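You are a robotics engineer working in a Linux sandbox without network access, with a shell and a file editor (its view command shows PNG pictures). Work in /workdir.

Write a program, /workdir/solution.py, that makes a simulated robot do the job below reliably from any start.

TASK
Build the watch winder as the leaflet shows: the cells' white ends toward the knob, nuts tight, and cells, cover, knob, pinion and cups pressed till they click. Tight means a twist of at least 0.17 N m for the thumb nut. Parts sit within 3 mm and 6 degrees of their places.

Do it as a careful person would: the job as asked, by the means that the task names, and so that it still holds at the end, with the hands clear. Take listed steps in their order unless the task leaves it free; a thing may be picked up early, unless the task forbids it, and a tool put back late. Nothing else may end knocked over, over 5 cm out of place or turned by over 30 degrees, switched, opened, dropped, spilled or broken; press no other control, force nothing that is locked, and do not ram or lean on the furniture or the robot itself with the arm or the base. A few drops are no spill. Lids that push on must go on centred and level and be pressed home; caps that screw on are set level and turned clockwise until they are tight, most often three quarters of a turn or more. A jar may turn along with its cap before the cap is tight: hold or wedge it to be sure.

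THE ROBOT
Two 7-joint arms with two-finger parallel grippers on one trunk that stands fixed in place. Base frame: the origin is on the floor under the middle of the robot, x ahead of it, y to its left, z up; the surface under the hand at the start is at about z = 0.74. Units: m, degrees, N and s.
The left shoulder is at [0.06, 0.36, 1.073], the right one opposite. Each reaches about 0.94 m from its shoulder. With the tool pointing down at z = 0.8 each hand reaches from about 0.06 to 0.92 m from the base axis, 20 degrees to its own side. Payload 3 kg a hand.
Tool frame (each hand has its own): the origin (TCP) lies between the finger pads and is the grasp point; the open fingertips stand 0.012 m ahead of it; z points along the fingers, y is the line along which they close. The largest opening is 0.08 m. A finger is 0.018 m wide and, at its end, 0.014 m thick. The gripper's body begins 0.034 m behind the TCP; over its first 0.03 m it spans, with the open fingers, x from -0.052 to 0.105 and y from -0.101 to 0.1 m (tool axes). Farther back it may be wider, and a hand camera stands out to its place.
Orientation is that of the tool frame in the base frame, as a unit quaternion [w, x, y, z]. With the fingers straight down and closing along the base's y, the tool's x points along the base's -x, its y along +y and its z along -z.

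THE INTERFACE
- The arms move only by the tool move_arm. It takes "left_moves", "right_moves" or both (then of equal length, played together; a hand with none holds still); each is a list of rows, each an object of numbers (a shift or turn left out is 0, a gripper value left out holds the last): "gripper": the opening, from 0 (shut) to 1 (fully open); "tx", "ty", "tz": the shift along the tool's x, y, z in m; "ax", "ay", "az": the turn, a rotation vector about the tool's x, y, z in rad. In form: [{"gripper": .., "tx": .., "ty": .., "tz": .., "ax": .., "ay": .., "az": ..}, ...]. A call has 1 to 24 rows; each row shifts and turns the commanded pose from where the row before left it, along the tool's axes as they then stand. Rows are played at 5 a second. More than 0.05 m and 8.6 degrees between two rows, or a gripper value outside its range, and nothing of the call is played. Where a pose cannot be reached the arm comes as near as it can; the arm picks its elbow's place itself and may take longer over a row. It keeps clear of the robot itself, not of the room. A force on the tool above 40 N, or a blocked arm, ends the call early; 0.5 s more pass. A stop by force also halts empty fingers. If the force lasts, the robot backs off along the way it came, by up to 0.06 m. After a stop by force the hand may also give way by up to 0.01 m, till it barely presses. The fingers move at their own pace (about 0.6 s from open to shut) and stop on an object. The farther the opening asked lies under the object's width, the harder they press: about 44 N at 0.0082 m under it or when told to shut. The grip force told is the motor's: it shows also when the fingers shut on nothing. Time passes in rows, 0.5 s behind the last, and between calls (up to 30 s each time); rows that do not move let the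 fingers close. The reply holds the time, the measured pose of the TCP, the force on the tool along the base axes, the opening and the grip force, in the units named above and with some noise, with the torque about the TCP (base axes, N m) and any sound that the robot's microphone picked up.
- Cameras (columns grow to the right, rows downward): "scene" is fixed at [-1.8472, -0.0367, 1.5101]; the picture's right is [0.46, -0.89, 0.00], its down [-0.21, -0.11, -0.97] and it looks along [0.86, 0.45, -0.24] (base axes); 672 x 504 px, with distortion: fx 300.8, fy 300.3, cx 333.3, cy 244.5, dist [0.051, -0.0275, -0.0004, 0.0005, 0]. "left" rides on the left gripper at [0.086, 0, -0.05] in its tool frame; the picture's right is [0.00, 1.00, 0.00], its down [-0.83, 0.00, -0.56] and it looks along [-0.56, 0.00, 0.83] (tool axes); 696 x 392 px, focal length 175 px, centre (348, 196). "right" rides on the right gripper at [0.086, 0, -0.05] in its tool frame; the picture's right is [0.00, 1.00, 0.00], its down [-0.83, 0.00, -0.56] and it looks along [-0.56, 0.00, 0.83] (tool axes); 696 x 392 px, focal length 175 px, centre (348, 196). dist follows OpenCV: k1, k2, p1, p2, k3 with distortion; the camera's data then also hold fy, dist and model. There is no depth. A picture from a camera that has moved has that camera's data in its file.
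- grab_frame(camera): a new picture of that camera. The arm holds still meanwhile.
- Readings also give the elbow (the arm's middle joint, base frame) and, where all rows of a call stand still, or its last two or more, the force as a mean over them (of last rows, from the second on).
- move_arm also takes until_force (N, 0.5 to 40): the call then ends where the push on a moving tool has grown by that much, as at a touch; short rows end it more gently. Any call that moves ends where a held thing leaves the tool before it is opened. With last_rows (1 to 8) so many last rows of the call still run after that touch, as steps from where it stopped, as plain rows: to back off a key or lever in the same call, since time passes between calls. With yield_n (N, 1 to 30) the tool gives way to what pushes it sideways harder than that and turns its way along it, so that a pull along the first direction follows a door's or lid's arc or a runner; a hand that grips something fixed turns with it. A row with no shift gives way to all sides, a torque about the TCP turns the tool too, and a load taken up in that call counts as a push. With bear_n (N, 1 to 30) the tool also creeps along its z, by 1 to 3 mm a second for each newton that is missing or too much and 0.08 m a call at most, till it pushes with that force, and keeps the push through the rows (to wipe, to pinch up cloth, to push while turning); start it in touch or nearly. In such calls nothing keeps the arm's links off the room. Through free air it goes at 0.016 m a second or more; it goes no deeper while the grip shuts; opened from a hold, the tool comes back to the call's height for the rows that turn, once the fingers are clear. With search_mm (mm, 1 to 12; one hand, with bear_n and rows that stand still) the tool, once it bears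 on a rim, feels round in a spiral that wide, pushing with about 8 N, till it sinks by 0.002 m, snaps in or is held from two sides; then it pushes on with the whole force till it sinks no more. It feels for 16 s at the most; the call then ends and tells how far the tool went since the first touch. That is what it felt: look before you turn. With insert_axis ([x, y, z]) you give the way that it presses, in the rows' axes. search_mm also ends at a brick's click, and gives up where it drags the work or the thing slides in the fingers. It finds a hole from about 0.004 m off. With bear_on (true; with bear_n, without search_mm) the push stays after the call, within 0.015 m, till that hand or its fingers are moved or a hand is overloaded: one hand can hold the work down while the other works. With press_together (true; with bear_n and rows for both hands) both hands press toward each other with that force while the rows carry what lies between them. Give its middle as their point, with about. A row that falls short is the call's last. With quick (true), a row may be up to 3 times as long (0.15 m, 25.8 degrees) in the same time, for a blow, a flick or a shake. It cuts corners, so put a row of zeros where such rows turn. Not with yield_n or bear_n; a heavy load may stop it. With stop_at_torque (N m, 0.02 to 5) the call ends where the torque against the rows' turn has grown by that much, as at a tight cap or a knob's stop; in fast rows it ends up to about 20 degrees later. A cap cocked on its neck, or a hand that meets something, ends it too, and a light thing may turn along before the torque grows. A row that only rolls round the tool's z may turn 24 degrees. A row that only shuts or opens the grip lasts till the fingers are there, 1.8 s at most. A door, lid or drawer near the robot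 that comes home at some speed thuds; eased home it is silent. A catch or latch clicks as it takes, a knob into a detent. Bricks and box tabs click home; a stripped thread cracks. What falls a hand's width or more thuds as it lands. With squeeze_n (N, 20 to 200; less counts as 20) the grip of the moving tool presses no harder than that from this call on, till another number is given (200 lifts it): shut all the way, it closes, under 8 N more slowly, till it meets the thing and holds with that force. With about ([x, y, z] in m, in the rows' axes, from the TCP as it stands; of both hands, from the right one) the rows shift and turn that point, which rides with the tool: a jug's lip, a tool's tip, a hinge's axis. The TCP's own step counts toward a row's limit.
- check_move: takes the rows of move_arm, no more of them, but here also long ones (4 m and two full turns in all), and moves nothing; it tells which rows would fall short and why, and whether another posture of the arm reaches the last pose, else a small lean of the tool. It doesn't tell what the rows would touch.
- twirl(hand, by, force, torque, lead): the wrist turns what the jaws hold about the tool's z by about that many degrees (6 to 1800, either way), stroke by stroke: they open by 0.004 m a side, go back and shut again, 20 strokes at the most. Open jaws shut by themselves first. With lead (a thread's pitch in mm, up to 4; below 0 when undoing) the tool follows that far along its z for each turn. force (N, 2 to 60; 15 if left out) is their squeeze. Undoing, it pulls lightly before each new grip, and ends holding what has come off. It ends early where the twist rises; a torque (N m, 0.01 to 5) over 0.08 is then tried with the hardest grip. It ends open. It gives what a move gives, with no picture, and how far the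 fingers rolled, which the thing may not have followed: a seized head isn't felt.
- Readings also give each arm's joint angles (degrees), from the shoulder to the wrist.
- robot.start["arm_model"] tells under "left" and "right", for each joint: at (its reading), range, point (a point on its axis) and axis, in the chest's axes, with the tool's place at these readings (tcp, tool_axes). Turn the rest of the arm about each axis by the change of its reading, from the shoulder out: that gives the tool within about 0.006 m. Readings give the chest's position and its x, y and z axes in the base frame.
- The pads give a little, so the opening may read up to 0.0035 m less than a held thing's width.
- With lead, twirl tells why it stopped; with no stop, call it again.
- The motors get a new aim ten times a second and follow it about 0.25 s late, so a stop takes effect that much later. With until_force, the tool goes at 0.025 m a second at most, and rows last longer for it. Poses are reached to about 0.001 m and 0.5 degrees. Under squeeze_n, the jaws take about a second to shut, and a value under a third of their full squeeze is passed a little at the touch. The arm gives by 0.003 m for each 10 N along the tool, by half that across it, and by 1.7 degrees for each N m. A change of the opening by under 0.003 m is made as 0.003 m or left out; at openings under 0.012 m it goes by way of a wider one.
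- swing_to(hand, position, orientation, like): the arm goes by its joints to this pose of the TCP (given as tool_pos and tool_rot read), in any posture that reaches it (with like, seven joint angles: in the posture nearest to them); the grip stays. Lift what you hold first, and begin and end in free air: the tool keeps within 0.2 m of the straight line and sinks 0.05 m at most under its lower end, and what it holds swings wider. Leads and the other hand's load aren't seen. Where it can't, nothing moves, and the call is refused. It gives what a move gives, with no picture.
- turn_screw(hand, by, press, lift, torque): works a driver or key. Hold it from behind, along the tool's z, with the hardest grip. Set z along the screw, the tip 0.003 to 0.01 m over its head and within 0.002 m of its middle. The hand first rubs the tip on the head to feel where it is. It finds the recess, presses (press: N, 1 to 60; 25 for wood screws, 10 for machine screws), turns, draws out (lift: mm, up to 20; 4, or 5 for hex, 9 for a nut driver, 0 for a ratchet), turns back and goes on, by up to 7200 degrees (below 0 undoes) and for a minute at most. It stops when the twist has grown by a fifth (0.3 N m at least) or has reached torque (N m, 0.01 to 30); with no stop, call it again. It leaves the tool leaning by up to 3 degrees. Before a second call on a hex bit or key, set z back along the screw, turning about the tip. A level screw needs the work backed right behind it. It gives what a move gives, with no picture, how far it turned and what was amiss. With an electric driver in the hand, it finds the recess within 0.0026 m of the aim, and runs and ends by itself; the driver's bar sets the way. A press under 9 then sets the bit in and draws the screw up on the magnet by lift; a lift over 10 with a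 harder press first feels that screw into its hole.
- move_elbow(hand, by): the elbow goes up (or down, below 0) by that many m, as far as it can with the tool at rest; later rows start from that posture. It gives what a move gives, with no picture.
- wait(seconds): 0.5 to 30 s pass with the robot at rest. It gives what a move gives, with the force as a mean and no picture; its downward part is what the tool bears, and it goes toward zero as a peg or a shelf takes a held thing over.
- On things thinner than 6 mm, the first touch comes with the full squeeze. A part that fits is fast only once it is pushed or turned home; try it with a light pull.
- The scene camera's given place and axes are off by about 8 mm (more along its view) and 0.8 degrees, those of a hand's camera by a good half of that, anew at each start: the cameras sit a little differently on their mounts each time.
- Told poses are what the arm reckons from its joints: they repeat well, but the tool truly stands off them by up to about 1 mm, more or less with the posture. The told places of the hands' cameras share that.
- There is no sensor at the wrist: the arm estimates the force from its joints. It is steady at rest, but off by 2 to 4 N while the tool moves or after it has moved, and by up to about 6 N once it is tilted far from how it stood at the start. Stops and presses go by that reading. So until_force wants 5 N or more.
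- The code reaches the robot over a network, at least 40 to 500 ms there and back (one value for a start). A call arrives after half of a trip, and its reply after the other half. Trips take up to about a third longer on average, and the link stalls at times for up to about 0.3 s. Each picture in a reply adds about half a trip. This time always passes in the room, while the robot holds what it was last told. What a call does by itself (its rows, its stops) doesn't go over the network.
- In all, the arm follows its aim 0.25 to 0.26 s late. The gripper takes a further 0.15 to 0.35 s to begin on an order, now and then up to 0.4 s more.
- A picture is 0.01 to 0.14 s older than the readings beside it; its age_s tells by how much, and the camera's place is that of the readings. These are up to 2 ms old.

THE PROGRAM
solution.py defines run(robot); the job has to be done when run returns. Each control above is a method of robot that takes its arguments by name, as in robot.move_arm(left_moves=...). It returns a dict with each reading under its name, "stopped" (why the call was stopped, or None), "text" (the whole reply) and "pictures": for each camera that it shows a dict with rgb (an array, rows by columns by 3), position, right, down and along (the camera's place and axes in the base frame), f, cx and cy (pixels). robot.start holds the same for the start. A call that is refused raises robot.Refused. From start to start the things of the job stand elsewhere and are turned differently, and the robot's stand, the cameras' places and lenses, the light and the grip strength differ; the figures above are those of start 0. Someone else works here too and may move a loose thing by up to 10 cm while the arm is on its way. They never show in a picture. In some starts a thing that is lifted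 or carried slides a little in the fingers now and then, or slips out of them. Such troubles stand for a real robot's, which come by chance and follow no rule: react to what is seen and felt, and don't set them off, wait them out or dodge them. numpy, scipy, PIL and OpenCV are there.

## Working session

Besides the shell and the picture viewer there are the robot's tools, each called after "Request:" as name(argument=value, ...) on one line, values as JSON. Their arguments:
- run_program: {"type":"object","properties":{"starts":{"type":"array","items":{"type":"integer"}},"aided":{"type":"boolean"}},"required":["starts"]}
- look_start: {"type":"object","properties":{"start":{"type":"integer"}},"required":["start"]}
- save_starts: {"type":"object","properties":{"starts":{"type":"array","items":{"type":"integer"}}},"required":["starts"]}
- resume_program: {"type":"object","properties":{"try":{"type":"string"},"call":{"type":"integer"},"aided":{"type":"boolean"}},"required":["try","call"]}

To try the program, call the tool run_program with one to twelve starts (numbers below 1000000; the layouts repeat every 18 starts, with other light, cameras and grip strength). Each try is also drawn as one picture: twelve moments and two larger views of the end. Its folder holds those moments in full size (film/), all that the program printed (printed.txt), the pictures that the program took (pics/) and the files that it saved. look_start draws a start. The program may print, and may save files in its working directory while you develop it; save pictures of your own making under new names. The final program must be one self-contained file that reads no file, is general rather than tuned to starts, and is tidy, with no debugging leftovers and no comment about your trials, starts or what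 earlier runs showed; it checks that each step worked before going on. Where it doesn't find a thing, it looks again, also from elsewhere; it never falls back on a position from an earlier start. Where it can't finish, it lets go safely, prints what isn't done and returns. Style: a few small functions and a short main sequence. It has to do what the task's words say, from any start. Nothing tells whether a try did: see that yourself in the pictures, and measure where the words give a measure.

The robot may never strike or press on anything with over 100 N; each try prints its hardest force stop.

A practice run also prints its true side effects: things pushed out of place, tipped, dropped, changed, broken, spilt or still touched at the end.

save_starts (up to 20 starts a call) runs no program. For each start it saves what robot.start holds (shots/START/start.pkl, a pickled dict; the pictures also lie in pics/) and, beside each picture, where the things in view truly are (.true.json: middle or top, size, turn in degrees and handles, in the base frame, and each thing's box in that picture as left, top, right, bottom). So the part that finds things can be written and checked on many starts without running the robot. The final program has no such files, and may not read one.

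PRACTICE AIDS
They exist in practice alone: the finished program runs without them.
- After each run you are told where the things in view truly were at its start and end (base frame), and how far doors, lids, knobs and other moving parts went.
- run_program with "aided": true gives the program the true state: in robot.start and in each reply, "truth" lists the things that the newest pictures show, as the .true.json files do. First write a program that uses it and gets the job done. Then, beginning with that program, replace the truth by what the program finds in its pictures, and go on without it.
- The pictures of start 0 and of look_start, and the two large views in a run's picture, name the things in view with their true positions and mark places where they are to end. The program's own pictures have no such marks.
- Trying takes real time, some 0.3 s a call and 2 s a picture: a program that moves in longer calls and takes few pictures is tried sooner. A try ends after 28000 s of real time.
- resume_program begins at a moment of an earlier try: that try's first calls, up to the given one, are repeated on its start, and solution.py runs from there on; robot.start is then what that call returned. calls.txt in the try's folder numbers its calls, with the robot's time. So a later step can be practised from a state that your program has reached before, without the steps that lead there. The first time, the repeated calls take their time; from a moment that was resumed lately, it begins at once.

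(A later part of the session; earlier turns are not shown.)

```bash
cd /workdir && cat src/g_steps.py; cat dev/log.py dev/x8.py dev/x5.py; cat dev/sm.sh dev/ev.sh dev/L.sh
```

```text
# ---------------------------------------------------------------- taking and setting down

def approach(bench, grasp):
    """Looks at a thing twice on the way down to it; tells whether it lies as the grasp was chosen for."""
    arm, thing, chosen, views = grasp.arm, grasp.thing, grasp.tool, []
    for height in (TRAVEL, chosen[2, 3] + 55 * MM):
        bench.travel(arm, at_height(grasp.tool, height), opening=grasp.width + 10 * MM)
        views.append(arm.look())
        update_around(bench, views[-1], thing.place)
        if not alike(chosen, grasp.tool):
            return False
    if measure(thing, views[-1:], bench.things(but=thing)) < 0.3:
        bench.loose.remove(thing)
        raise Trouble(f"the {thing.kind.name} is not where it was")
    if thing.kind in WATCHES and not turn_to_crown(thing, views):
        turn_to_crown(thing, views + look_round(bench, thing))
        bench.travel(arm, views[-1].tool, opening=grasp.width + 10 * MM)
    return alike(chosen, grasp.tool) and bench.allows(arm, grasp.tool, grasp.width + 10 * MM, but=thing, limit=1.03, margin=0)


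def pick(bench, grasp):
    """Takes a thing up; tells whether it was there to be taken in that grasp."""
    arm, thing = grasp.arm, grasp.thing
    for other in bench.arms:
        other.handled = thing if other is arm else None
    if not approach(bench, grasp):
        return False
    bench.loose.remove(thing)
    bench.failed.append(grasp.tool)
    arm.sink(raised(grasp.tool, 35 * MM), grasp.tool)
    arm.settle(grasp.tool)
    arm.grip(0)
    if not min(map(thing.kind.width, np.eye(3)[:2])) - 4.5 * MM < arm.opening < grasp.width + 2.5 * MM:
        arm.let_go()
        raise Trouble(f"the fingers did not close on the {thing.kind.name}")
    bench.failed.pop()
    held = np.linalg.inv(grasp.offset)
    held[[0, 2], 3] = carry(np.linalg.inv(arm.tool), thing.place)[[0, 2]]
    grasp.offset, arm.grasp = np.linalg.inv(held), grasp
    arm.lift(0.02)
    return True


def set_down(bench, grasp, place):
    arm, thing, goal = grasp.arm, grasp.thing, place @ grasp.offset
    bench.travel(arm, bench.over(arm, goal))
    update_around(bench, arm.look(), place[:3, 3])
    if any(Thing(thing.kind, place).touches(other, 5 * MM) for other in bench.things()):
        raise Trouble(f"the place for the {thing.kind.name} is taken")
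    arm.move(raised(goal, -0.5 * MM), step=4 * MM, until_force=6)
    if arm.tool[2, 3] > goal[2, 3] + grasp.sag:
        grasp.sag = arm.tool[2, 3] - goal[2, 3] + 3 * MM
        bench.shunned.append(Thing(thing.kind, place))
        raise Trouble(f"the {thing.kind.name} met something on its way down")
    arm.let_go()
    arm.handled = settled(thing.kind, place)
    bench.loose.append(arm.handled)


def relocate(bench, grasp, place):
    """Takes a thing up and sets it down elsewhere. One that lay awry is then looked at closely, unless it now stands on end."""
    if pick(bench, grasp):
        set_down(bench, grasp, place)
        if (grasp.thing.kind.tilt or grasp.thing.perched) and not grasp.arm.handled.kind.tall:
            inspect(bench, [grasp.arm.handled])


def slide(bench, thing):
    """Draws a long thing that no grasp reaches into the open, with the fingertips pressed on its top."""
    touch, way = slide_route(bench, thing) if thing.kind.long else (None, None)
    if not touch:
        raise Trouble(f"no hand can bring the {thing.kind.name} nearer")
    if approach(bench, touch):
        bench.loose.remove(thing)
        touch.arm.press(touch.tool)
        touch.arm.move(way @ touch.arm.tool, step=4 * MM, bear_n=14)
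        touch.arm.lift()
        inspect(bench, [Thing(thing.kind, way @ thing.pose), thing])


def shift(bench, thing, seat=None, keep_clear=()):
    """Moves a thing to a free place on the table; if no hand gets at it, what is in the way goes first."""
    first = first_to_move(bench, thing)
    for grasp in itertools.islice(grasps(bench, first, SLANTS), 4):
        place = stopover(bench, grasp, seat, keep_clear) if first is thing else stopover(bench, grasp, None, [first, *keep_clear])
        if place is not None:
            return relocate(bench, grasp, place)
    return slide(bench, thing)


def stand_up(bench, thing, seat):
    """Turns a toppled thing back by about a right angle."""
    for grasp in turning_grasps(bench, thing):
        place = turnover(bench, grasp)
        if place is not None:
            return relocate(bench, grasp, place)
    return shift(bench, thing, seat)


def take(bench, seat):
    """Takes up a part in a grasp that brings it to its seat, by way of other places if need be."""
    for _ in range(12):
        parts = bench.parts(seat.kind)
        if not parts:
            raise Trouble(f"the {seat.kind.name} is not to be seen")
        grasp = direct_grasp(bench, parts, seat)
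        if not grasp:
            part = min(parts, key=lambda part: apart(part.pose, seat.on(bench.base.pose)))
            (stand_up if part.kind.tilt else shift)(bench, part, seat)
        elif pick(bench, grasp):
            return grasp
    raise Trouble(f"the {seat.kind.name} could not be taken up")


def drag_base(bench, route):
    """Slides the base along the route by its motor pocket and its front edge."""
    grasp = base_grasp(bench, route)
    arm = grasp.arm
    for height in (TRAVEL, TABLE + 0.07):
        bench.travel(arm, at_height(grasp.tool, height), opening=grasp.width + 8.5 * MM)
        if locate_base(bench, [arm.look()]) > 10 * MM:
            return
    arm.settle(raised(grasp.tool, 35 * MM))
    if arm.press(raised(grasp.tool, 4 * MM)) > 0 and arm.wiggle(grasp.tool) > 4 * MM:
        raise Trouble("the finger did not find the motor's pocket")
    arm.move(at_height(arm.tool, grasp.tool[2, 3]))
    arm.grip(0)
    for step in route:
        if not arm.move(step @ grasp.offset, step=8 * MM):
            break
    bench.base.pose = at_height(levelled(grasp.load.pose), TABLE)
    arm.let_go()
    bench.travel(arm, at_height(arm.tool, TRAVEL))
    locate_base(bench, [arm.look()])


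def bring_base_in_reach(bench):
    for _ in range(8):
        if workable(bench, bench.base.pose):
            return
        route, in_way = base_route(bench)
        if in_way:
            shift(bench, in_way[0], keep_clear=[Thing(BASE, step) for step in route])
        else:
            drag_base(bench, route)
    raise Trouble("the base is still out of reach")


# ---------------------------------------------------------------- fitting

def aim(bench, grasp, seat):
    """Brings a held part down over its seat, measuring the base on the way."""
    arm = grasp.arm
    for _ in range(3):
        turns = seatings(bench, grasp, seat)
        if not turns:
            break
        grasp.offset, bench.last_grasp = pose(yaw=turns[0][1]) @ grasp.offset, grasp
        bench.travel(arm, bench.over(arm, bench.goal(grasp, seat)))
        if locate_base(bench, [arm.look()]) < 6 * MM:
            arm.sink(raised(bench.goal(grasp, seat), (seat.guide + 12) * MM))
            view = arm.look()
            check_hold(grasp, view)
            if locate_base(bench, [view]) < 6 * MM:
                return
    raise Trouble(f"the {seat.kind.name} does not get to its seat")


def check_hold(grasp, view):
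    """Makes up for a part having slid down in the fingers."""
    load = grasp.load
    if refine([load], [view], (0.4, 0.4, 4, 0, 0, 0), reaches=(6, 3, 2, 1.5)) < 0.15:
        raise Trouble(f"the {load.kind.name} sits askew in the fingers")
    sunk = grasp.load.place[2] - load.place[2]
    if sunk > 1.5 * MM:
        grasp.offset = raised(grasp.offset, sunk)


def insert(arm, seat, goal):
    """Feels a held part onto its guide and pushes it down; a nut is left on top of its thread."""
    hung, arm.clicked = (seat.stop + 3) * MM, False
    for _ in range(3):
        arm.settle(raised(goal, (seat.guide + 3) * MM))
        height = arm.press(goal)
        if height > hung:
            height = arm.wiggle(goal)
        if height < hung:
            break
    else:
        raise Trouble(f"the {seat.kind.name} does not go in")
    if seat.kind is not NUT and (seat.click or height > 1.5 * MM) and not arm.clicked:
        arm.press(at_height(arm.tool, goal[2, 3]), 12 if seat.kind.shiny else 24)


def press_home(arm, seat, goal):
    """Presses a part with the shut fingertips till it clicks."""
    top = at_height(goal, TABLE + (seat.place[2] + seat.click + 12) * MM)
    arm.grip(0)
    arm.settle(raised(top, 12 * MM))
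    height = arm.press(top)
    if height < (seat.stop + 2) * MM:
        height = arm.press(top, 26)
    arm.lift()
    if not arm.clicked and height > 1 * MM:
        raise Trouble(f"the {seat.kind.name} does not click")


def screw_down(arm, goal):
    """Spins a nut down in strokes over the wrist's whole range, and tightens it by the twist."""
    roll, rows = 23.9, 11
    start = hand_pose(goal[:3, 3] + (0, 0, 1.5 * MM), arm.easy_yaw(goal[:3, 3]) + roll * rows / 2)
    arm.grasp = None
    for _ in range(8):
        arm.grip(0.03)
        arm.play([{"az": -np.radians(roll)}] * max(1, round((roll * rows / 2 - arm.wrist_turn(arm.tool)) / roll)))
        arm.move(start)
        arm.settle(start)
        arm.play([{"gripper": 0}] + [{"az": np.radians(roll), "tz": roll / 360 * MM}] * rows, squeeze_n=25)
    arm.grip(0.03)
    arm.play([{"az": -np.radians(roll)}] * 5)
    stops = 0
    for _ in range(5):
        arm.settle(hand_pose(start[:3, 3], arm.easy_yaw(goal[:3, 3])))
        arm.call(arm.robot.twirl, hand=arm.name, by=720, force=60, torque=0.25, lead=1)
        stops += "torque asked" in arm.text
        if stops == 2:
            return
    raise Trouble("the thumb nut does not come tight")


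def seen_in_seat(bench, arm, seat, least):
    """The part that the arm's camera sees in or just over a seat, if there is one."""
    part = Thing(seat.kind, raised(seat.on(bench.base.pose), seat.stop / 3 * MM))
    if refine([part], [arm.look()], (1, 1, 3, 0, 0, 0), [bench.base, *bench.seated()], (5, 3, 2, 1.5)) > least:
        return part
    return None


def confirm(bench, arm, seat):
    """Looks whether a part that has been let go lies in its seat; one that stands high counts as loose again."""
    part = seen_in_seat(bench, arm, seat, 0.25)
    if not part:
        raise Trouble(f"the {seat.kind.name} is not in its seat")
    if part.place[2] > TABLE + (seat.place[2] + 3.5) * MM:
        bench.loose.append(part)
        raise Trouble(f"the {seat.kind.name} stands too high")


def left_in_seat(bench, seat):
    """Whether an earlier attempt has left a missing part in its seat; the hand stays over it."""
    grasp = bench.last_grasp
    if not (grasp and bench.missing(seat.kind)):
        return False
    bench.travel(grasp.arm, raised(bench.goal(grasp, seat), (seat.stop + 40) * MM), opening=grasp.width + 10 * MM)
    locate_base(bench, [grasp.arm.look()])
    grasp.arm.clicked = False
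    return bool(seen_in_seat(bench, grasp.arm, seat, 0.4))


def fit(bench, seat):
    """Takes a part, puts it in its seat and makes it fast."""
    if not left_in_seat(bench, seat):
        grasp = take(bench, seat)
        aim(bench, grasp, seat)
        insert(grasp.arm, seat, bench.goal(grasp, seat))
    arm, goal = bench.last_grasp.arm, bench.goal(bench.last_grasp, seat)
    if seat.kind is NUT:
        screw_down(arm, goal)
    arm.let_go()
    if seat.click and not arm.clicked:
        press_home(arm, seat, goal)
    if not arm.clicked:
        confirm(bench, arm, seat)
    bench.done.append(seat)
    bench.last_grasp = None


# ---------------------------------------------------------------- the job

def free_hands(bench):
    """Sets down whatever a hand still holds."""
    for arm in bench.arms:
        if arm.grasp:
            place = stopover(bench, arm.grasp)
            if place is None:
                raise Trouble(f"there is no room to set the {arm.grasp.thing.kind.name} down")
            arm.lift()
            set_down(bench, arm.grasp, place)
            inspect(bench, [arm.handled])


def persist(bench, step, *arguments, attempts=8):
    """Runs a step with free hands; if it fails, again after a new look round."""
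    for attempt in range(attempts):
        try:
            free_hands(bench)
            if attempt or not bench.surveys:
                survey(bench)
            return step(bench, *arguments)
        except (Trouble, ValueError, IndexError, cv2.error) as trouble:
            print(f"Attempt {attempt + 1}: {trouble}.")
    raise Trouble("the attempts are used up")


def run(robot):
    bench = Bench(robot)
    try:
        persist(bench, bring_base_in_reach)
        for seat in SEATS:
            persist(bench, fit, seat)
        print("The watch winder is built.")
    except Trouble as trouble:
        print(f"Stopped: {trouble}. Not fitted: {', '.join(seat.kind.name for seat in SEATS[len(bench.done):])}.")
    try:
        persist(bench, Bench.park, attempts=3)
    except Trouble:
        print("The arms are not parked.")


# ======== development logging
import pickle, re, time, os
np.set_printoptions(precision=2,suppress=True,linewidth=200)
LOG=open('log.txt','w'); T0=time.time(); DEV=dict(n=0,clock=0,truth=[],views=[],bench=None,seen={})
def log(*a): print(*a,file=LOG); LOG.flush()
def pstr(T): return np.r_[T[:3,3]*1000,Rotation.from_matrix(T[:3,:3]).as_euler('xyz',degrees=True)].round(1)
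def _extra(t): return ' | '.join(l for l in t.split('\n') if not re.match(r'(left|right|clock|chest)',l)).replace("the force on the tool changed by as much as was asked; the commanded pose now lies on the row's line, as far along as the tool got",'TOUCH')[:400]
_call=Arm.call
def _call2(self,control,**kw):
    def ctl(**kw):
        r=control(**kw); DEV['n']+=1; DEV['clock']=r['clock']; h=self.name; rows=kw.get(h+'_moves')
        w,x,y,z=r[h+'_tool_rot']; T=pose(r[h+'_tool_pos'],turn=Rotation.from_quat([x,y,z,w]).as_matrix())
        o={k:v for k,v in kw.items() if not k.endswith('_moves') and k!='hand'}
        log(f"    #{DEV['n']} {r['clock']:.1f} {h[0]} {len(rows) if rows else '-'}{o or ''} {(T[:3,3]*1000).round(1)} yaw {yaw_of(T[:3,:3]@DOWN):.1f} lean {np.linalg.norm(lean_of(T)):.1f} j {[round(j) for j in r[h+'_joint angles']]} F {[round(f) for f in r[h+'_contact_force']]} w {r[h+'_grip_width']*1000:.1f} g {r[h+'_grasp_force']} {_extra(r['text'])}")
        return r
    return _call(self,ctl,**kw)
Arm.call=_call2
def _look(self):
    r=self.robot.grab_frame(camera=self.name); DEV['n']+=1; pic=r['pictures'][self.name]; v=View(pic,self); v.n=DEV['n']; v.truth=r.get('truth') or []
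    b=DEV['bench']; g=self.grasp
    rec=dict(n=v.n,arm=self.name,pic={k:x for k,x in pic.items() if k!='rgb'},tool=self.tool,opening=self.opening,mount=self.mount,truth=v.truth,held=g and (g.thing.kind.name,g.offset),state=_state(b))
    with open('views.pkl','ab') as f: pickle.dump(rec,f)
    if not DEV.get('saved') is None or True: cv2.imwrite(f'v{v.n}.png',pic['rgb'][:,:,::-1])
    DEV['view']=v; log(f'    #{v.n} look {self.name}'); return v
Arm.look=_look
def _kn(k): return k.name+(f'#{k.upright.postures.index(k)}' if k.tilt else '')
def _state(b):
    return dict(done=len(b.done),surveys=b.surveys,mounts=[a.mount.round(7).tolist() for a in b.arms],table=b.table and b.table.corners.round(4).tolist(),
        things=[(_kn(t.kind),t.pose.round(6).tolist()) for t in (b.leaflet,b.base,*b.rests,*b.loose) if t],
        held=[a.grasp and (_kn(a.grasp.thing.kind),a.grasp.offset.round(6).tolist(),a.grasp.width) for a in b.arms])
NAMES={'base':'winder base','bridge':'brass bridge','cover':'cell cover','cup':'watch cup','pinion':'red pinion','knob':'speed knob'}
def _true(view,kind,p):
    c=[t for t in view.truth if t['name']==NAMES.get(kind.name,kind.name)]
    if not c: return 'no truth'
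    t=min(c,key=lambda t:np.linalg.norm(np.array(t['centre'][:2])-p[:2,3]))
    d=p[:3,:3].T@(np.array([*t['centre'][:2],t['foot_top_z'][0]])-p[:3,3])*1000
    return f"true {d.round(1)} h {(t['foot_top_z'][1]-t['foot_top_z'][0])*1000:.0f} dyaw {wrap(t['yaw']-yaw_of(p),kind.period or 360) if kind.period else 0:.0f} tilt {t['tilt']}"
def _wrap(name,before=None,after=None):
    f=globals()[name]
    def g(*a,**k):
        if before: before(*a,**k)
        try: r=f(*a,**k)
        except Trouble as e: log(f'  !{name}: {e}'); raise
        except Exception as e:
            import traceback; log(f'  !{name}: CRASH',traceback.format_exc()); raise
        if after: after(r,*a,**k)
        return r
    globals()[name]=g
def _fit_before(b,seat):
    log(f"FIT {SEATS.index(seat)} {seat.kind.name} call {DEV['n']} clock {DEV['clock']:.0f} real {time.time()-T0:.0f}")
    with open('states.txt','a') as f: f.write(repr((DEV['n'],_state(b)))+'\n')
_wrap('fit',_fit_before)
_wrap('take_stock',None,lambda r,b,views,kinds: log(' stock',pstr(b.base.pose),len(b.loose),'of',len(SEATS)-len(b.done),' '.join(f'{_kn(t.kind)}{(t.place[:2]*1000).round()}' for t in b.loose)))
_wrap('update_stock',None,lambda r,b,views: log(' stock',pstr(b.base.pose),len(b.loose),'of',len(SEATS)-len(b.done),' '.join(f'{_kn(t.kind)}{(t.place[:2]*1000).round()}' for t in b.loose)))
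_wrap('left_in_seat',None,lambda r,b,seat: r and log(' LEFT IN SEAT'))
_wrap('calibrate',None,lambda r,b,arm,marks: log(' mount',arm.name,pstr(arm.mount)))
_wrap('approach',lambda b,g: log(f' approach {_kn(g.thing.kind)} {g.arm.name} {pstr(g.thing.pose)} lean {np.linalg.norm(lean_of(g.tool)):.0f} strain {g.arm.strain(g.tool)}'),
      lambda r,b,g: log('  there',r,_kn(g.thing.kind),pstr(g.thing.pose),'agree %.2f'%measure(Thing(g.thing.kind,g.thing.pose),[DEV['view']],b.things(but=g.thing),(1.5,)),_true(DEV['view'],g.thing.kind,g.thing.pose)))
def _insp0(b,ts): DEV['i0']=DEV['n']; DEV['l0']=[x for x in b.loose if x not in ts]
def _insp(r,b,ts):
    f=[x for x in b.loose if x not in DEV['l0']]; t=ts[0] if ts else None
    if t: log(f" INSPECT {DEV['i0']} {DEV['n']} {_kn(t.kind)} {pstr(t.pose)[:2]} ->",*([_kn(f[0].kind),pstr(f[0].pose),_true(DEV['view'],t.kind,f[0].pose)] if f else ['nothing',_true(DEV['view'],t.kind,t.pose)]))
_wrap('inspect',_insp0,_insp)
_wrap('set_down',lambda b,g,p: log(f' set_down {g.thing.kind.name} {pstr(p)}'))
_wrap('drag_base',lambda b,route: log(' drag',pstr(b.base.pose),pstr(route[-1])))
_wrap('locate_base',None,lambda r,b,views: log('  base moved %.1f'%(r*1000),pstr(b.base.pose)[[0,1,5]],'agree %.2f'%measure(Thing(BASE,b.base.pose),views,[*b.seated(),*b.loose,*b.loads()],(1.5,)),_true(views[-1],BASE,b.base.pose)))
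def _hold(grasp,view):
    t=grasp.load; p=t.pose; a=refine([t],[view],(2,2,2,4,4,0 if t.kind.round else 2),(),(5,3,2,1.5))
    D=np.linalg.inv(view.tool); d=(D[:3,:3]@(t.place-p[:3,3]))*1000; r=D[:3,:3]@Rotation.from_matrix(t.pose[:3,:3]@p[:3,:3].T).as_rotvec(degrees=True)
    log('  hold agree %.2f'%a,d.round(1),r.round(1),_true(view,t.kind,p))
_wrap('check_hold',_hold)
def _seated(r,bench,arm,seat):
    v=DEV['view']; home=seat.on(bench.base.pose); t=Thing(seat.kind,home); a=refine([t],[v],(1,1,3,2,2,0 if t.kind.round else 2),[bench.base,*bench.seated()])
    if seat.kind in WATCHES: turn_to_crown(t,[v])
    log('  SEATED',seat.kind.name,'click',arm.clicked,'agree %.2f'%a,pstr(np.linalg.inv(home)@t.pose),_true(v,seat.kind,home))
_wrap('confirm',None,_seated)
_st=Arm.straighten
def _st2(self): log('  straighten',self.name); _st(self)
Arm.straighten=_st2
for _n,_sig in (('press',0),('wiggle',0)):
    def _mk(n,f):
        def g(self,goal,*a,**k):
            r=f(self,goal,*a,**k); log(f'  {n}{a}{k or ""} h {r*1000:.1f} off {((self.tool-goal)[:2,3]*1000).round(1)} click {self.clicked}'); return r
        return g
    setattr(Arm,_n,_mk(_n,getattr(Arm,_n)))
_binit=Bench.__init__
def _binit2(self,robot):
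    _binit(self,robot); DEV['bench']=self
    if 'STATE' in globals():
        DEV['n'],s=STATE; KD={_kn(k):k for u in[BASE,LEAFLET,CELL_REST,BRIDGE_REST,*PARTS] for k in u.postures}; c=np.array(s['table']); self.table=Solid(c[:4]/MM,c[4:]/MM,edges=''); self.surveys=s['surveys']; self.stocked=True
        for a,m,h in zip(self.arms,s['mounts'],s['held']):
            a.mount=np.array(m); a.grasp=h and Grasp(a,Thing(KD[h[0]],np.eye(4)),np.array(h[1]),h[2])
        for n,p in s['things']:
            t=Thing(KD[n],np.array(p))
            if n=='leaflet': self.leaflet=t
            elif n=='base': self.base=t
            elif 'rest' in n: self.rests.append(t)
            else: self.loose.append(t)
        self.done=SEATS[:s['done']]
Bench.__init__=_binit2
if 'STATE' in globals():
    def run(robot):
        bench=Bench(robot)
        for seat in SEATS[len(bench.done):globals().get('UNTIL',99)]: persist(bench,fit,seat)

# ======== development: drop the long parts on their way and take them up again
def run(robot):
    bench=Bench(robot); rng=np.random.default_rng(int(robot.start['left_tool_pos'][0]*1e4)+globals().get('SEED',0))
    persist(bench,bring_base_in_reach)
    for k,count in ((3,3),(12,1)):
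        seat=SEATS[k]; home=bench.parts(seat.kind)[0].pose
        for i in range(count+1):
            log(f'FIT {k} {seat.kind.name} round {i} call {DEV["n"]} real {time.time()-T0:.0f}')
            try: g=persist(bench,lambda b:(i and b.missing(seat.kind) and survey(b),take(b,seat))[1],attempts=3)
            except Trouble as e: log('  !GAVE UP',seat.kind.name); break
            arm=g.arm; v=arm.look(); log('  TAKEN',_true(v,seat.kind,g.load.pose))
            if i==count: break
            try:
                g.offset=pose(yaw=seatings(bench,g,seat)[0][1])@g.offset; goal=bench.goal(g,seat)
                a=min((home@pose(yaw=y)@g.offset for y in (0,180)),key=lambda t:arm.strain(t).max())
                way=[t for t in arm.path(a,goal,0.005) if arm.strain(bench.over(arm,t)).max()<0.97 and not BASE.solids[0].holds(carry(np.linalg.inv(bench.base.pose),at_height(t,TABLE+0.01)[:3,3]),0.02)]
                n=int(rng.uniform(8,16)) if k==12 else -int(rng.uniform(2,10))
                t=way[max(-len(way),min(n,len(way)-1))]
                bench.travel(arm,bench.over(arm,at_height(t,TABLE))); load=g.load; arm.grasp=None; arm.handled=load; arm.grip(min(0.08,arm.opening+6*MM)); arm.lift()
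                log('  FAKE left the tool',seat.kind.name,pstr(load.pose))
            except Trouble as e: log('  !trouble',e)
    persist(bench,Bench.park,attempts=2)

# ======== development: deliberate drops
DROP=dict(p=0.15,left=None,grasp=None,rng=None,count={})
_play=Arm.play
def _play2(self,rows,**o):
    g=self.grasp
    if DROP['rng'] is None: DROP['rng']=np.random.default_rng(int(self.robot.start['left_tool_pos'][0]*1e4)+globals().get('SEED',0))
    if g and g is not DROP['grasp']:
        k=len(DEV['bench'].done); DROP['grasp']=g; DROP['left']=DROP['rng'].integers(2,16) if DROP['rng'].random()<DROP['p'] and DROP['count'].get(k,0)<2 else None
    if g and DROP['left'] is not None and not o:
        i=DROP['left']; DROP['left']-=len(rows)
        if i<len(rows):
            DROP['left']=None; T=self.tool.copy()
            for r in rows[:i+3]: T=T@twist(np.array([r.get(a,0) for a in('tx','ty','tz','ax','ay','az')]))
            load=Thing(g.thing.kind,at_height(T@np.linalg.inv(g.offset),TABLE+0.005))
            if len(DEV['bench'].done)<8 and g.thing.kind is not COVER or not load.touches(DEV['bench'].base,0.01) and not BASE.solids[0].holds(carry(np.linalg.inv(DEV['bench'].base.pose),load.place),0.01):
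                rows=[dict(r) for r in rows[:i+4]]; rows[i]['gripper']=min(1,(self.opening+0.006)/0.08); k=len(DEV['bench'].done); DROP['count'][k]=DROP['count'].get(k,0)+1
                self.grasp=None; _play(self,rows); self.handled=Thing(g.thing.kind,self.tool@np.linalg.inv(g.offset)); log('  FAKE left the tool',g.thing.kind.name,pstr(self.tool@np.linalg.inv(g.offset)))
                raise Trouble(f'the {g.thing.kind.name} was dropped')
    return _play(self,rows,**o)
Arm.play=_play2
#!/bin/bash
# sm.sh RUNNO : troubles and key events of each start of a run
for d in /workdir/runs/$1_*; do echo "== $(basename $d) $(grep '^FIT' $d/log.txt | tail -1)"; grep -E '^FIT|^  !|passed its limit|left the tool|thud|crack|^ drag' $d/log.txt | awk '/^FIT/{f=$2" "$3;next}{print "  ["f"] "$0}' | sed -E 's/ j \[[^]]*\]//; s/stops so far[^|]*\|//; s/\(the readings.*//' | cut -c1-${2:-210}; done
#!/bin/bash
# ev.sh RUN FROM TO: events without the moves
awk -v a=${2:-0} -v b=${3:-99999} '/^    #/{n=substr($1,2)+0; next} n>=a&&n<=b{print n":"$0}' /workdir/runs/$1/log.txt | grep -vE 'straighten|base moved [01]\.|: approach|: mount' | sed -E "s/  +/ /g; s/ 740\. 0\. 0\.//; s/ click False//; s/\[ /[/g" | cut -c1-${4:-150}
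#!/bin/bash
# L.sh RUN FROM TO [width]: log lines between two call numbers
awk -v a=$2 -v b=$3 '/^    #/{n=substr($1,2)+0} n>=a&&n<=b' /workdir/runs/$1/log.txt | sed -E "s/head pan[^|]*\|?//; s/stops so far[^|]*\|?//; s/; the commanded pose.*//; s/\(the readings.*//; s/  +/ /g; s/\{'squeeze_n': 200\}//; s/the (left|right) tool went since the first touch/went/" | cut -c1-${4:-200}
```

```bash
cd /workdir && cat src/c_edges.py src/c_search.py; cat dev/k3.py dev/k7.py | head -80; cat /tmp/seed.py
```

```text
# ---------------------------------------------------------------- measuring by edges

class View:
    """A picture of a hand camera, with the hand as it stood."""

    def __init__(self, picture, arm):
        axes = np.stack([picture[key] for key in ("right", "down", "along")], 1)
        self.told = pose(picture["position"], turn=Rotation.from_matrix(axes).as_matrix())
        self.lens = np.array([[picture["f"], 0, picture["cx"] - 0.5], [0, picture["f"], picture["cy"] - 0.5], [0, 0, 1]])
        self.image = picture["rgb"]
        self.arm, self.tool = arm, arm.tool
        self.hand = Thing(hand_shape(round(arm.opening / MM)), arm.tool)

    @property
    def camera(self):
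        return self.told @ self.arm.mount

    def project(self, points):
        local = carry(np.linalg.inv(self.camera), points) @ self.lens.T
        return local[..., :2] / np.maximum(local[..., 2:], 1e-6)

    def frames(self, pixels, margin=4):
        return ((pixels > margin) & (pixels < np.array(self.image.shape[1::-1]) - 1 - margin)).all(-1)


def sample(image, pixels):
    pixels = np.clip(pixels, -9, 9999).astype(np.float32)
    return np.float32(cv2.remap(image, pixels[..., 0], pixels[..., 1], cv2.INTER_LINEAR, borderMode=cv2.BORDER_REPLICATE))


def outline(thing, view, blockers):
    """The edge points of a thing that the view shows, their pixels and the edges' normals there."""
    eye = view.camera[:3, 3]
    edges = thing.kind.edges
    sight = carry(np.linalg.inv(thing.pose), eye) - edges[:, :3]
    first, second = (sight * edges[:, 6:9]).sum(1) > 0, (sight * edges[:, 9:12]).sum(1) > 0
    edges = edges[(first ^ second) | (first & second & (edges[:, 12] > 0))]
    points, along = carry(thing.pose, edges[:, :3]), edges[:, 3:6] @ thing.pose[:3, :3].T
    seen = view.frames(view.project(points))
    for other in {thing, view.hand, *blockers}:
        seen[seen] = ~other.hides(points[seen], eye)
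    pixels = view.project(points[seen])
    normals = unit(view.project(points[seen] + along[seen] * 1e-4) - pixels) @ np.array([[0, -1], [1, 0]])
    return points[seen], pixels, normals


def edge_offsets(view, pixels, normals, reach):
    """How far along each normal the picture's nearest strong edge lies, and how clear it is."""
    steps = np.arange(-reach - 1, reach + 1.01, 0.25)
    lines = pixels[:, None] + normals[:, None] * steps[:, None]
    profile = sum(sample(view.image, lines + side * normals[:, None, ::-1] * (1, -1)) for side in (-0.8, 0, 0.8)) / 3
    slope = cv2.GaussianBlur(np.linalg.norm(profile[:, 6:] - profile[:, :-6], axis=2), (7, 1), 1.5)
    before, here, after, steps = slope[:, :-2], slope[:, 1:-1], slope[:, 2:], steps[4:-4]
    peaks = here * (here >= before) * (here > after)
    best = np.arange(len(pixels)), (peaks * np.exp(-0.5 * (steps / reach) ** 2)).argmax(1)
    shift = (before - after)[best] / np.minimum(2 * (before - 2 * here + after)[best], -1e-6)
    return steps[best[1]] + 0.25 * np.clip(shift, -1, 1), np.clip((peaks[best] - 5) / 20, 0, 1)


def twist(step):
    return pose(step[:3], turn=Rotation.from_rotvec(step[3:]).as_matrix())


def edge_equations(thing, view, blockers, reach):
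    """Per edge point: its offset, its clarity and how a twist of the thing or the camera moves it."""
    points, pixels, normals = outline(thing, view, blockers)
    if len(points) == 0:
        return np.zeros((0, 14))
    local = carry(np.linalg.inv(view.camera), points)
    lean = (normals * local[:, :2]).sum(1) / local[:, 2]
    by_camera = np.column_stack([normals, -lean]) * view.lens[0, 0] / local[:, 2:]
    by_thing = by_camera @ view.camera[:3, :3].T @ thing.pose[:3, :3]
    own = carry(np.linalg.inv(thing.pose), points)
    return np.column_stack([*edge_offsets(view, pixels, normals, reach), by_thing, np.cross(own, by_thing),
                            -by_camera, -np.cross(local, by_camera)])


def refine(things, views, play, blockers=(), reaches=(3, 2, 1.5), mount_play=(0, 0, 0, 0, 0, 0)):
    """Fits the things' poses, and on request the camera's mount, to the edges in the views.

    The plays are the expected errors in mm and degrees. Returns the share of edges that agree.
    """
    scale = np.tile(np.repeat([MM, np.pi / 180], 3), len(things) + 1) * np.concatenate([play] * len(things) + [mount_play])
    moved, agreement = np.zeros(len(scale)), 0.0
    for reach in reaches:
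        blocks = [np.vstack([edge_equations(thing, view, blockers, reach) for view in views]) for thing in things]
        offsets, clarity = np.vstack(blocks)[:, :2].T
        if len(offsets) < 10:
            return 0.0
        rows = np.vstack([np.hstack([np.kron(np.eye(len(things))[i], block[:, 2:8]), block[:, 8:]])
                          for i, block in enumerate(blocks)]) * scale
        step = np.zeros(len(scale))
        for width in reach * np.array([0.6, 0.4, 0.3, 0.25, 0.25, 0.25]):
            weights = clarity / (1 + ((rows @ step - offsets) / width) ** 2)
            step = np.linalg.solve(rows.T @ (rows * weights[:, None]) + np.eye(len(scale)), rows.T @ (weights * offsets) - moved)
        moved += step
        *shifts, mount_shift = (step * scale).reshape(-1, 6)
        for thing, shift in zip(things, shifts):
            thing.pose = thing.pose @ twist(shift)
        views[0].arm.mount = views[0].arm.mount @ twist(mount_shift)
        agreement = np.mean(clarity * (abs(rows @ step - offsets) < 0.8))
    return agreement


def evidence(thing, views, blockers):
    """How many more of a thing's edge points the views bear out than chance would."""
    offsets, clarity = np.vstack([edge_equations(thing, view, blockers, 1.5) for view in views])[:, :2].T
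    return (clarity * (abs(offsets) < 0.8) - 0.33).sum()


def measure(thing, views, blockers=(), reaches=(4, 2, 1.5)):
    """Fits the place of a thing that stands level at a known height; a long one could slip along its edges, so from several starts."""
    start, best, result = thing.pose, -1e6, 0.0
    for offset in [(0, 0)] + [(7, 0), (-7, 0), (0, 6), (0, -6), (14, 0), (-14, 0)] * (not thing.kind.round):
        trial = Thing(thing.kind, start @ pose(np.array([*offset, 0]) * MM))
        agreement = refine([trial], views, (3, 3, 0, 0, 0, 0 if thing.kind.round or thing.kind.tall else 4), blockers, reaches)
        rating = evidence(trial, views, blockers)
        if rating > best + 0.2 * abs(best) + 8:
            thing.pose, best, result = trial.pose, rating, agreement
        if result > 0.85:
            break
    return result


# ---------------------------------------------------------------- finding by colour

class Chart:
    """Views laid over each other as if seen from straight above, in colours relative to the table's."""

    def __init__(self, views, table=None, screens=(), low=(0.24, -0.72), high=(1.02, 0.64)):
        self.low, self.high = np.array(low), np.array(high)
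        self.layers = {view: weighted_colours(view, table, screens) for view in views}

    def colours(self, height, grid):
        plane = np.array([[grid, 0, self.low[0]], [0, grid, self.low[1]], [0, 0, TABLE + height], [0, 0, 1]])
        total = sum(cv2.warpPerspective(layer, view.lens @ np.linalg.inv(view.camera)[:3] @ plane,
                                        np.int32((self.high - self.low) / grid), flags=cv2.INTER_LINEAR | cv2.WARP_INVERSE_MAP)
                    for view, layer in self.layers.items())
        return total[..., :3] / (total[..., 3:] + 1e-12), total[..., 3] > 0

    def table(self, grid=3 * MM):
        """The outline of the table top, and the leaflet: it stands where the bare top ends nearest."""
        colours, seen = self.colours(0, grid)
        bare = cv2.morphologyEx(np.uint8(seen & (np.linalg.norm(colours[..., :2], axis=2) < 0.14)), cv2.MORPH_OPEN, np.ones((5, 5)))
        rim = max(cv2.findContours(bare, cv2.RETR_EXTERNAL, cv2.CHAIN_APPROX_NONE)[0], key=cv2.contourArea)[:, 0]
        bulky = cv2.morphologyEx(1 - bare, cv2.MORPH_OPEN, np.ones((55, 55)))
        bulky[:, :int((0.55 - self.low[0]) / grid)] = 0
        across = np.arange(rim[:, 1].min() + 20, rim[:, 1].max() - 20)
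        ends = np.column_stack([(bare * (bulky.cumsum(1) == 0)).cumsum(1).argmax(1)[across], across]) * grid + self.low
        rows = int(0.42 / grid)
        foot = ends[np.convolve(ends[:, 0], np.ones(rows), "valid").argmin():][:rows]
        slope, offset = siegelslopes(foot[:, 0], foot[:, 1])
        middle = foot[:, 1].mean()
        leaflet = Thing(LEAFLET, pose((offset + slope * middle, middle, TABLE), -np.degrees(np.arctan(slope))))
        corners = cv2.boxPoints(cv2.minAreaRect(rim)) * grid + self.low
        return Solid(*[np.insert(corners, 2, z, 1) / MM for z in (0, 2)], edges=""), leaflet

    def matches(self, kind, claimed, count, level=0.0, rim=4):
        """The best places for a kind outside the claimed things, with a rim of bare table round it, as scores and things."""
        grid = 1.5 * MM if kind.round else np.clip(kind.size / 20, 3 * MM, 5 * MM)
        height = kind.middle[2] if kind.tilt else kind.patches[0][1].corners[-1, 2]
        colours = self.colours(level + height, grid)[0] * kind.stress
        planes, energy = cv2.split(colours), (colours ** 2).sum(2)
        best, turn = np.zeros((2, *energy.shape), np.float32)
        for yaw in np.arange(0, 1 if kind.round else kind.period, np.degrees(2 * grid / kind.size)):
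            paint, mask = template(kind, yaw, grid, rim)
            paint = paint * kind.stress
            overlap = sum(cv2.filter2D(plane, -1, paint[..., c]) for c, plane in enumerate(planes))
            score = 2 * overlap / ((paint ** 2).sum() + cv2.filter2D(energy, -1, mask))
            turn[score > best], best = yaw, np.maximum(best, score)
        for _ in range(count):
            for thing in claimed:
                hull = cv2.convexHull(np.int32((carry(thing.pose, thing.kind.corners)[:, :2] - self.low) / grid))
                cv2.polylines(cv2.fillConvexPoly(best, hull, 0), [hull], True, 0, int(np.ptp(kind.corners[:, :2], 0).min() * 0.8 / grid))
            row, column = np.unravel_index(best.argmax(), best.shape)
            place = *(self.low + grid * np.array([column, row])), TABLE + level + max(0, height - kind.height)
            claimed = [Thing(kind, pose(place, turn[row, column]))]
            yield best[row, column], claimed[0]

    def nearest(self, thing):
        """The views of one camera that show a thing best."""
        views = sorted(self.layers, key=lambda view: np.linalg.norm(view.camera[:3, 3] - thing.place)
                       - view.frames(view.project(thing.place), 20))
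        return [view for view in views[:4 if len(views) < 5 else 2] if view.arm is views[0].arm]

    def find(self, kind, claimed, count, least=0.25):
        """Up to so many things of a kind that match by their colours and by their edges."""
        rated = [(score * measure(thing, self.nearest(thing), reaches=(5, 3, 2, 1.5)), thing)
                 for score, thing in list(self.matches(kind, claimed, count + 4))]
        return [thing for rating, thing in sorted(rated, key=lambda pair: -pair[0])[:count] if rating > least]

    def guesses(self, kind, claimed):
        """Fits of a kind in each of its postures at the likeliest places on the table, as ratings and things."""
        rock = 2 * kind.long
        for spot in [spot for posture in kind.postures for _, spot in self.matches(posture, claimed, 3)]:
            for trial in [trial for height in {TABLE, spot.place[2]} for trial in turns_of(spot.kind, at_height(spot.pose, height))]:
                views = self.nearest(trial)
                if trial.kind.long:
                    measure(trial, views, claimed, (16, 12, 8, 5, 3))
                refine([trial], views, (4, 4, rock, rock, rock, 0 if trial.kind.round else 10), claimed, (8, 5, 3, 2, 1.5))
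                if not any(trial.touches(other, -3 * MM) for other in claimed):
                    yield evidence(trial, views, claimed), trial


def turns_of(kind, place):
    """A thing that lies on its side in all its turns about its middle; any other just as it is placed."""
    middle = pose(kind.middle * (1, 1, 0))
    return [Thing(kind, place @ middle @ pose(yaw=yaw) @ np.linalg.inv(middle)) for yaw in range(0, kind.period if kind.tilt % 180 else 1, 20)]


def weighted_colours(view, table, screens):
    """A view's colours times their weights, and the weights: highest straight under the camera."""
    eye = view.camera[:3, 3]
    pixels = np.indices(view.image.shape[:2])[::-1].transpose(1, 2, 0)
    rays = unit(np.insert(pixels, 2, 1, 2) @ (view.camera[:3, :3] @ np.linalg.inv(view.lens)).T)
    weight = np.float32(np.clip(-rays[..., 2], 0, 1) ** 10 / (eye[2] - TABLE) ** 2)
    if table:
        weight *= table.holds(eye + rays * (TABLE - eye[2]) / np.minimum(rays[..., 2:], -0.01), -12 * MM)
    for thing in (view.hand, *screens):
        for solid in thing.kind.solids:
            points = carry(thing.pose, solid.cloud)
            points = points[(points - eye) @ view.camera[:3, 2] > 0.01]
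            if len(points):
                hull = cv2.convexHull(np.int32(view.project(points).round()))
                cv2.polylines(cv2.fillConvexPoly(weight, hull, 0), [hull], True, 0, 4)
    spots = view.project(list(itertools.product(np.arange(0.5, 0.85, 0.01), np.arange(-0.55, 0.5, 0.01), [TABLE])))
    spots = spots[np.argsort(-sample(weight, spots[None])[0] * view.frames(spots))[:1200]]
    colours = np.log(np.float32(view.image) + 8)
    colours -= np.median(sample(colours, spots[None])[0], 0)
    return np.dstack([colours @ np.float32([[1, 0, 1 / 3], [-1, 1, 1 / 3], [0, -1, 1 / 3]]) * weight[..., None], weight])


def template(kind, yaw, grid, rim):
    """A kind's colours from above, and a mask of it with a rim of so many cells."""
    half = int(kind.size / grid) + 5
    paint = np.zeros((8 * half + 4, 8 * half + 4, 4), np.float32)
    for colour, solid in kind.patches:
        corners = carry(pose(yaw=yaw), solid.corners)[:, :2] / grid * 4 + 4 * half + 1.5
        cv2.fillConvexPoly(paint, cv2.convexHull(np.int32(corners * 16)), (*colour, 1), shift=4)
    paint = cv2.resize(paint, None, fx=0.25, fy=0.25, interpolation=cv2.INTER_AREA)
    return paint[..., :3], np.float32(cv2.distanceTransform(np.uint8(paint[..., 3] < 0.5), cv2.DIST_L2, 3) <= rim)


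def turn_to_front(base, views):
    """Turns the base end for end if its fittings are seen that way round."""
    nearest = sorted(views, key=lambda view: np.linalg.norm(view.camera[:3, 3] - base.place))[:3]
    base.pose = max((base.pose, base.pose @ pose(yaw=180)), key=lambda place: measure(Thing(FITTINGS, place), nearest, reaches=(1.5,)))


@lru_cache
def dial_patterns():
    """A dial's hands, name and hour marks at 2 px to the mm, one column for each degree of turn."""
    strokes = [((0, 0), (10.9, 7.1), 1), ((0, 0), (-7, 4.3), 1.2), ((-3.5, 5.7), (3.5, 5.7), 0.6),
               *[(12.7 * spoke, 16 * spoke, 0.6) for spoke in circle(2)[::2]]]
    inside, columns = np.hypot(*np.indices((65, 65)) - 32) < 31, []
    for yaw in range(360):
        paint = np.zeros((260, 260), np.float32)
        for *ends, strength in strokes:
            cv2.line(paint, *np.int32((ends @ pose(yaw=yaw)[:2, :2].T * 8 + 129.5) * 16), strength, 5, shift=4)
        paint = cv2.GaussianBlur(cv2.resize(paint, (65, 65), interpolation=cv2.INTER_AREA), (0, 0), 1.2)
        paint -= cv2.GaussianBlur(paint, (0, 0), 4)
        columns.append(((paint - paint[inside].mean()) * inside).ravel())
    return np.transpose(columns)


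def turn_to_crown(watch, views):
    """Sets a watch's x toward its crown, by the fine lines on its dial; tells whether that is beyond doubt."""
    across, scores = (np.indices((71, 71))[::-1].transpose(1, 2, 0) - 35) / 2, 0
    for view in views:
        grey = sample(view.image, view.project(carry(watch.pose, np.insert(across, 2, 37, 2) * MM))).sum(2)
        lines = (grey - median_filter(grey, 13)) * (1 if watch.kind is SILVER_WATCH else -1)
        lines = np.tanh(lines / (2 * lines[np.linalg.norm(across, axis=2) < 15.5].std() + 4))
        scores += (sliding_window_view(lines, (65, 65)).reshape(49, -1) @ dial_patterns()).max(0)
    yaw = scores.argmax()
    watch.pose = watch.pose @ pose(yaw=yaw)
    return scores[abs(wrap(np.arange(360) - yaw)) > 15].max() < min(0.86 * scores[yaw], scores[yaw] - 1)
from rl import *
import re
def plan(b,things,extra=(),g=0.003):
    im=np.full((int(0.62/g),int(1.0/g),3),60,np.uint8); f=lambda p:np.int32(np.c_[0.45-p[:,1],0.9-p[:,0]]/g)
    cv2.polylines(im,[f(b.table.corners[:4])],True,(255,0,0))
    for t in [*things,*extra]: cv2.polylines(im,[cv2.convexHull(f(carry(t.pose,t.kind.corners)))],True,(0,255,255) if t in extra else (0,255,0))
    return im
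if __name__=='__main__':
  ims=[]
  for s in (0,1,2,5,6,8,9,10,12,15,3):
    run=f'033_start{s}'; R=recs(run)
    a,z=[map(int,l.split()[1:3]) for l in open(f'/workdir/runs/{run}/log.txt') if re.match(r' INSPECT \d+ \d+ bridge',l)][-1]
    if s==3: a=397
    b=bench_of(R[max(n for n in R if n<=a)]['state']); V=[view_of(R[n],b) for n in sorted(R) if a-36<n<=a and R[n]['tool'][2,3]>0.92]
    rest=[r for r in b.rests if r.kind is BRIDGE_REST][0]; p0=rest.pose; update_stock(b,V); ag=measure(Thing(rest.kind,rest.pose),b.chart(V).nearest(rest),b.things(rest))
    for n in sorted(R)[::-1]:
        b2=bench_of(R[n]['state'])
        if b2.parts(BRIDGE): break
    br=b2.parts(BRIDGE)[0]; b.done=SEATS[:12]; b.loose=[br]+[t for t in b.loose if t.kind.upright in [x.kind for x in SEATS[13:]]]
    t=time.time(); out=[]; ex=[Thing(BRIDGE,br.pose)]
    for k in range(4):
        f=first_to_move(b,br)
        if any(grasps(b,f,SLANTS)): out.append('grasp '+f.kind.name); break
        h,p=slide_route(b,br)
        if not h: out.append(None); break
        out.append((h.arm.name,round(np.linalg.norm(lean_of(h.tool))),pstr(p)[:2].round())); br.pose=p@br.pose; ex.append(Thing(BRIDGE,br.pose))
    print(s,len(V),'rest moved',pstr(np.linalg.inv(p0)@rest.pose)[[0,1,5]].round(1),round(ag,2),out,round(time.time()-t,1))
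    ims.append(plan(b,b.things(),ex)); cv2.putText(ims[-1],str(s),(4,14),0,0.5,(255,255,255))
  sheet(ims,4)
from rl import *
import re
# recognition of the dropped long parts: first three views of each inspection
kind=KD[sys.argv[2]]
for f in sorted(glob.glob(f'/workdir/runs/{sys.argv[1]}/log.txt'))[int(sys.argv[3])::2]:
    run=f.split('/')[-2]; R=recs(run); seen=set()
    for l in open(f):
        m=re.match(rf' INSPECT (\d+) (\d+) {kind.name}\S* \[\s*([-\d.]+)\s+([-\d.]+)',l)
        if not m: continue
        a,z=int(m[1]),int(m[2]); ns=[n for n in sorted(R) if a<n<=z][:3]; b=bench_of(R[ns[0]]['state']); V=[view_of(R[n],b) for n in ns]
        b.loose=[t for t in b.loose if t.kind.upright is not kind]
        T=[t for v in V for t in v.truth if t['name']==NAMES[kind.name]]
        if not T or tuple(T[0]['centre']) in seen: continue
        T=T[0]; seen.add(tuple(T['centre'])); th=Thing(kind,pose((float(m[3])/1000,float(m[4])/1000,0.8))); t0=time.time()
        fits=guess(b,V,kind,*around(th,0.045))
        if max([0]+[f[0] for f in fits])<BEYOND_DOUBT: fits+=guess_on_top(b,V,th)
        fits.sort(key=lambda f:-f[0]); best={}
        for r,t in fits: best.setdefault(kind.postures.index(t.kind),round(r))
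        t=fits[0][1] if fits else None
        print(run,a,'true tilt',T['tilt'],'h',round((T['foot_top_z'][1]-0.74)*1000),best,t and (carry(t.pose,t.kind.middle)-T['centre'])*1000,t and pstr(t.pose)[2:5].round(0),round(time.time()-t0),'s',flush=True)
SEED=5
```

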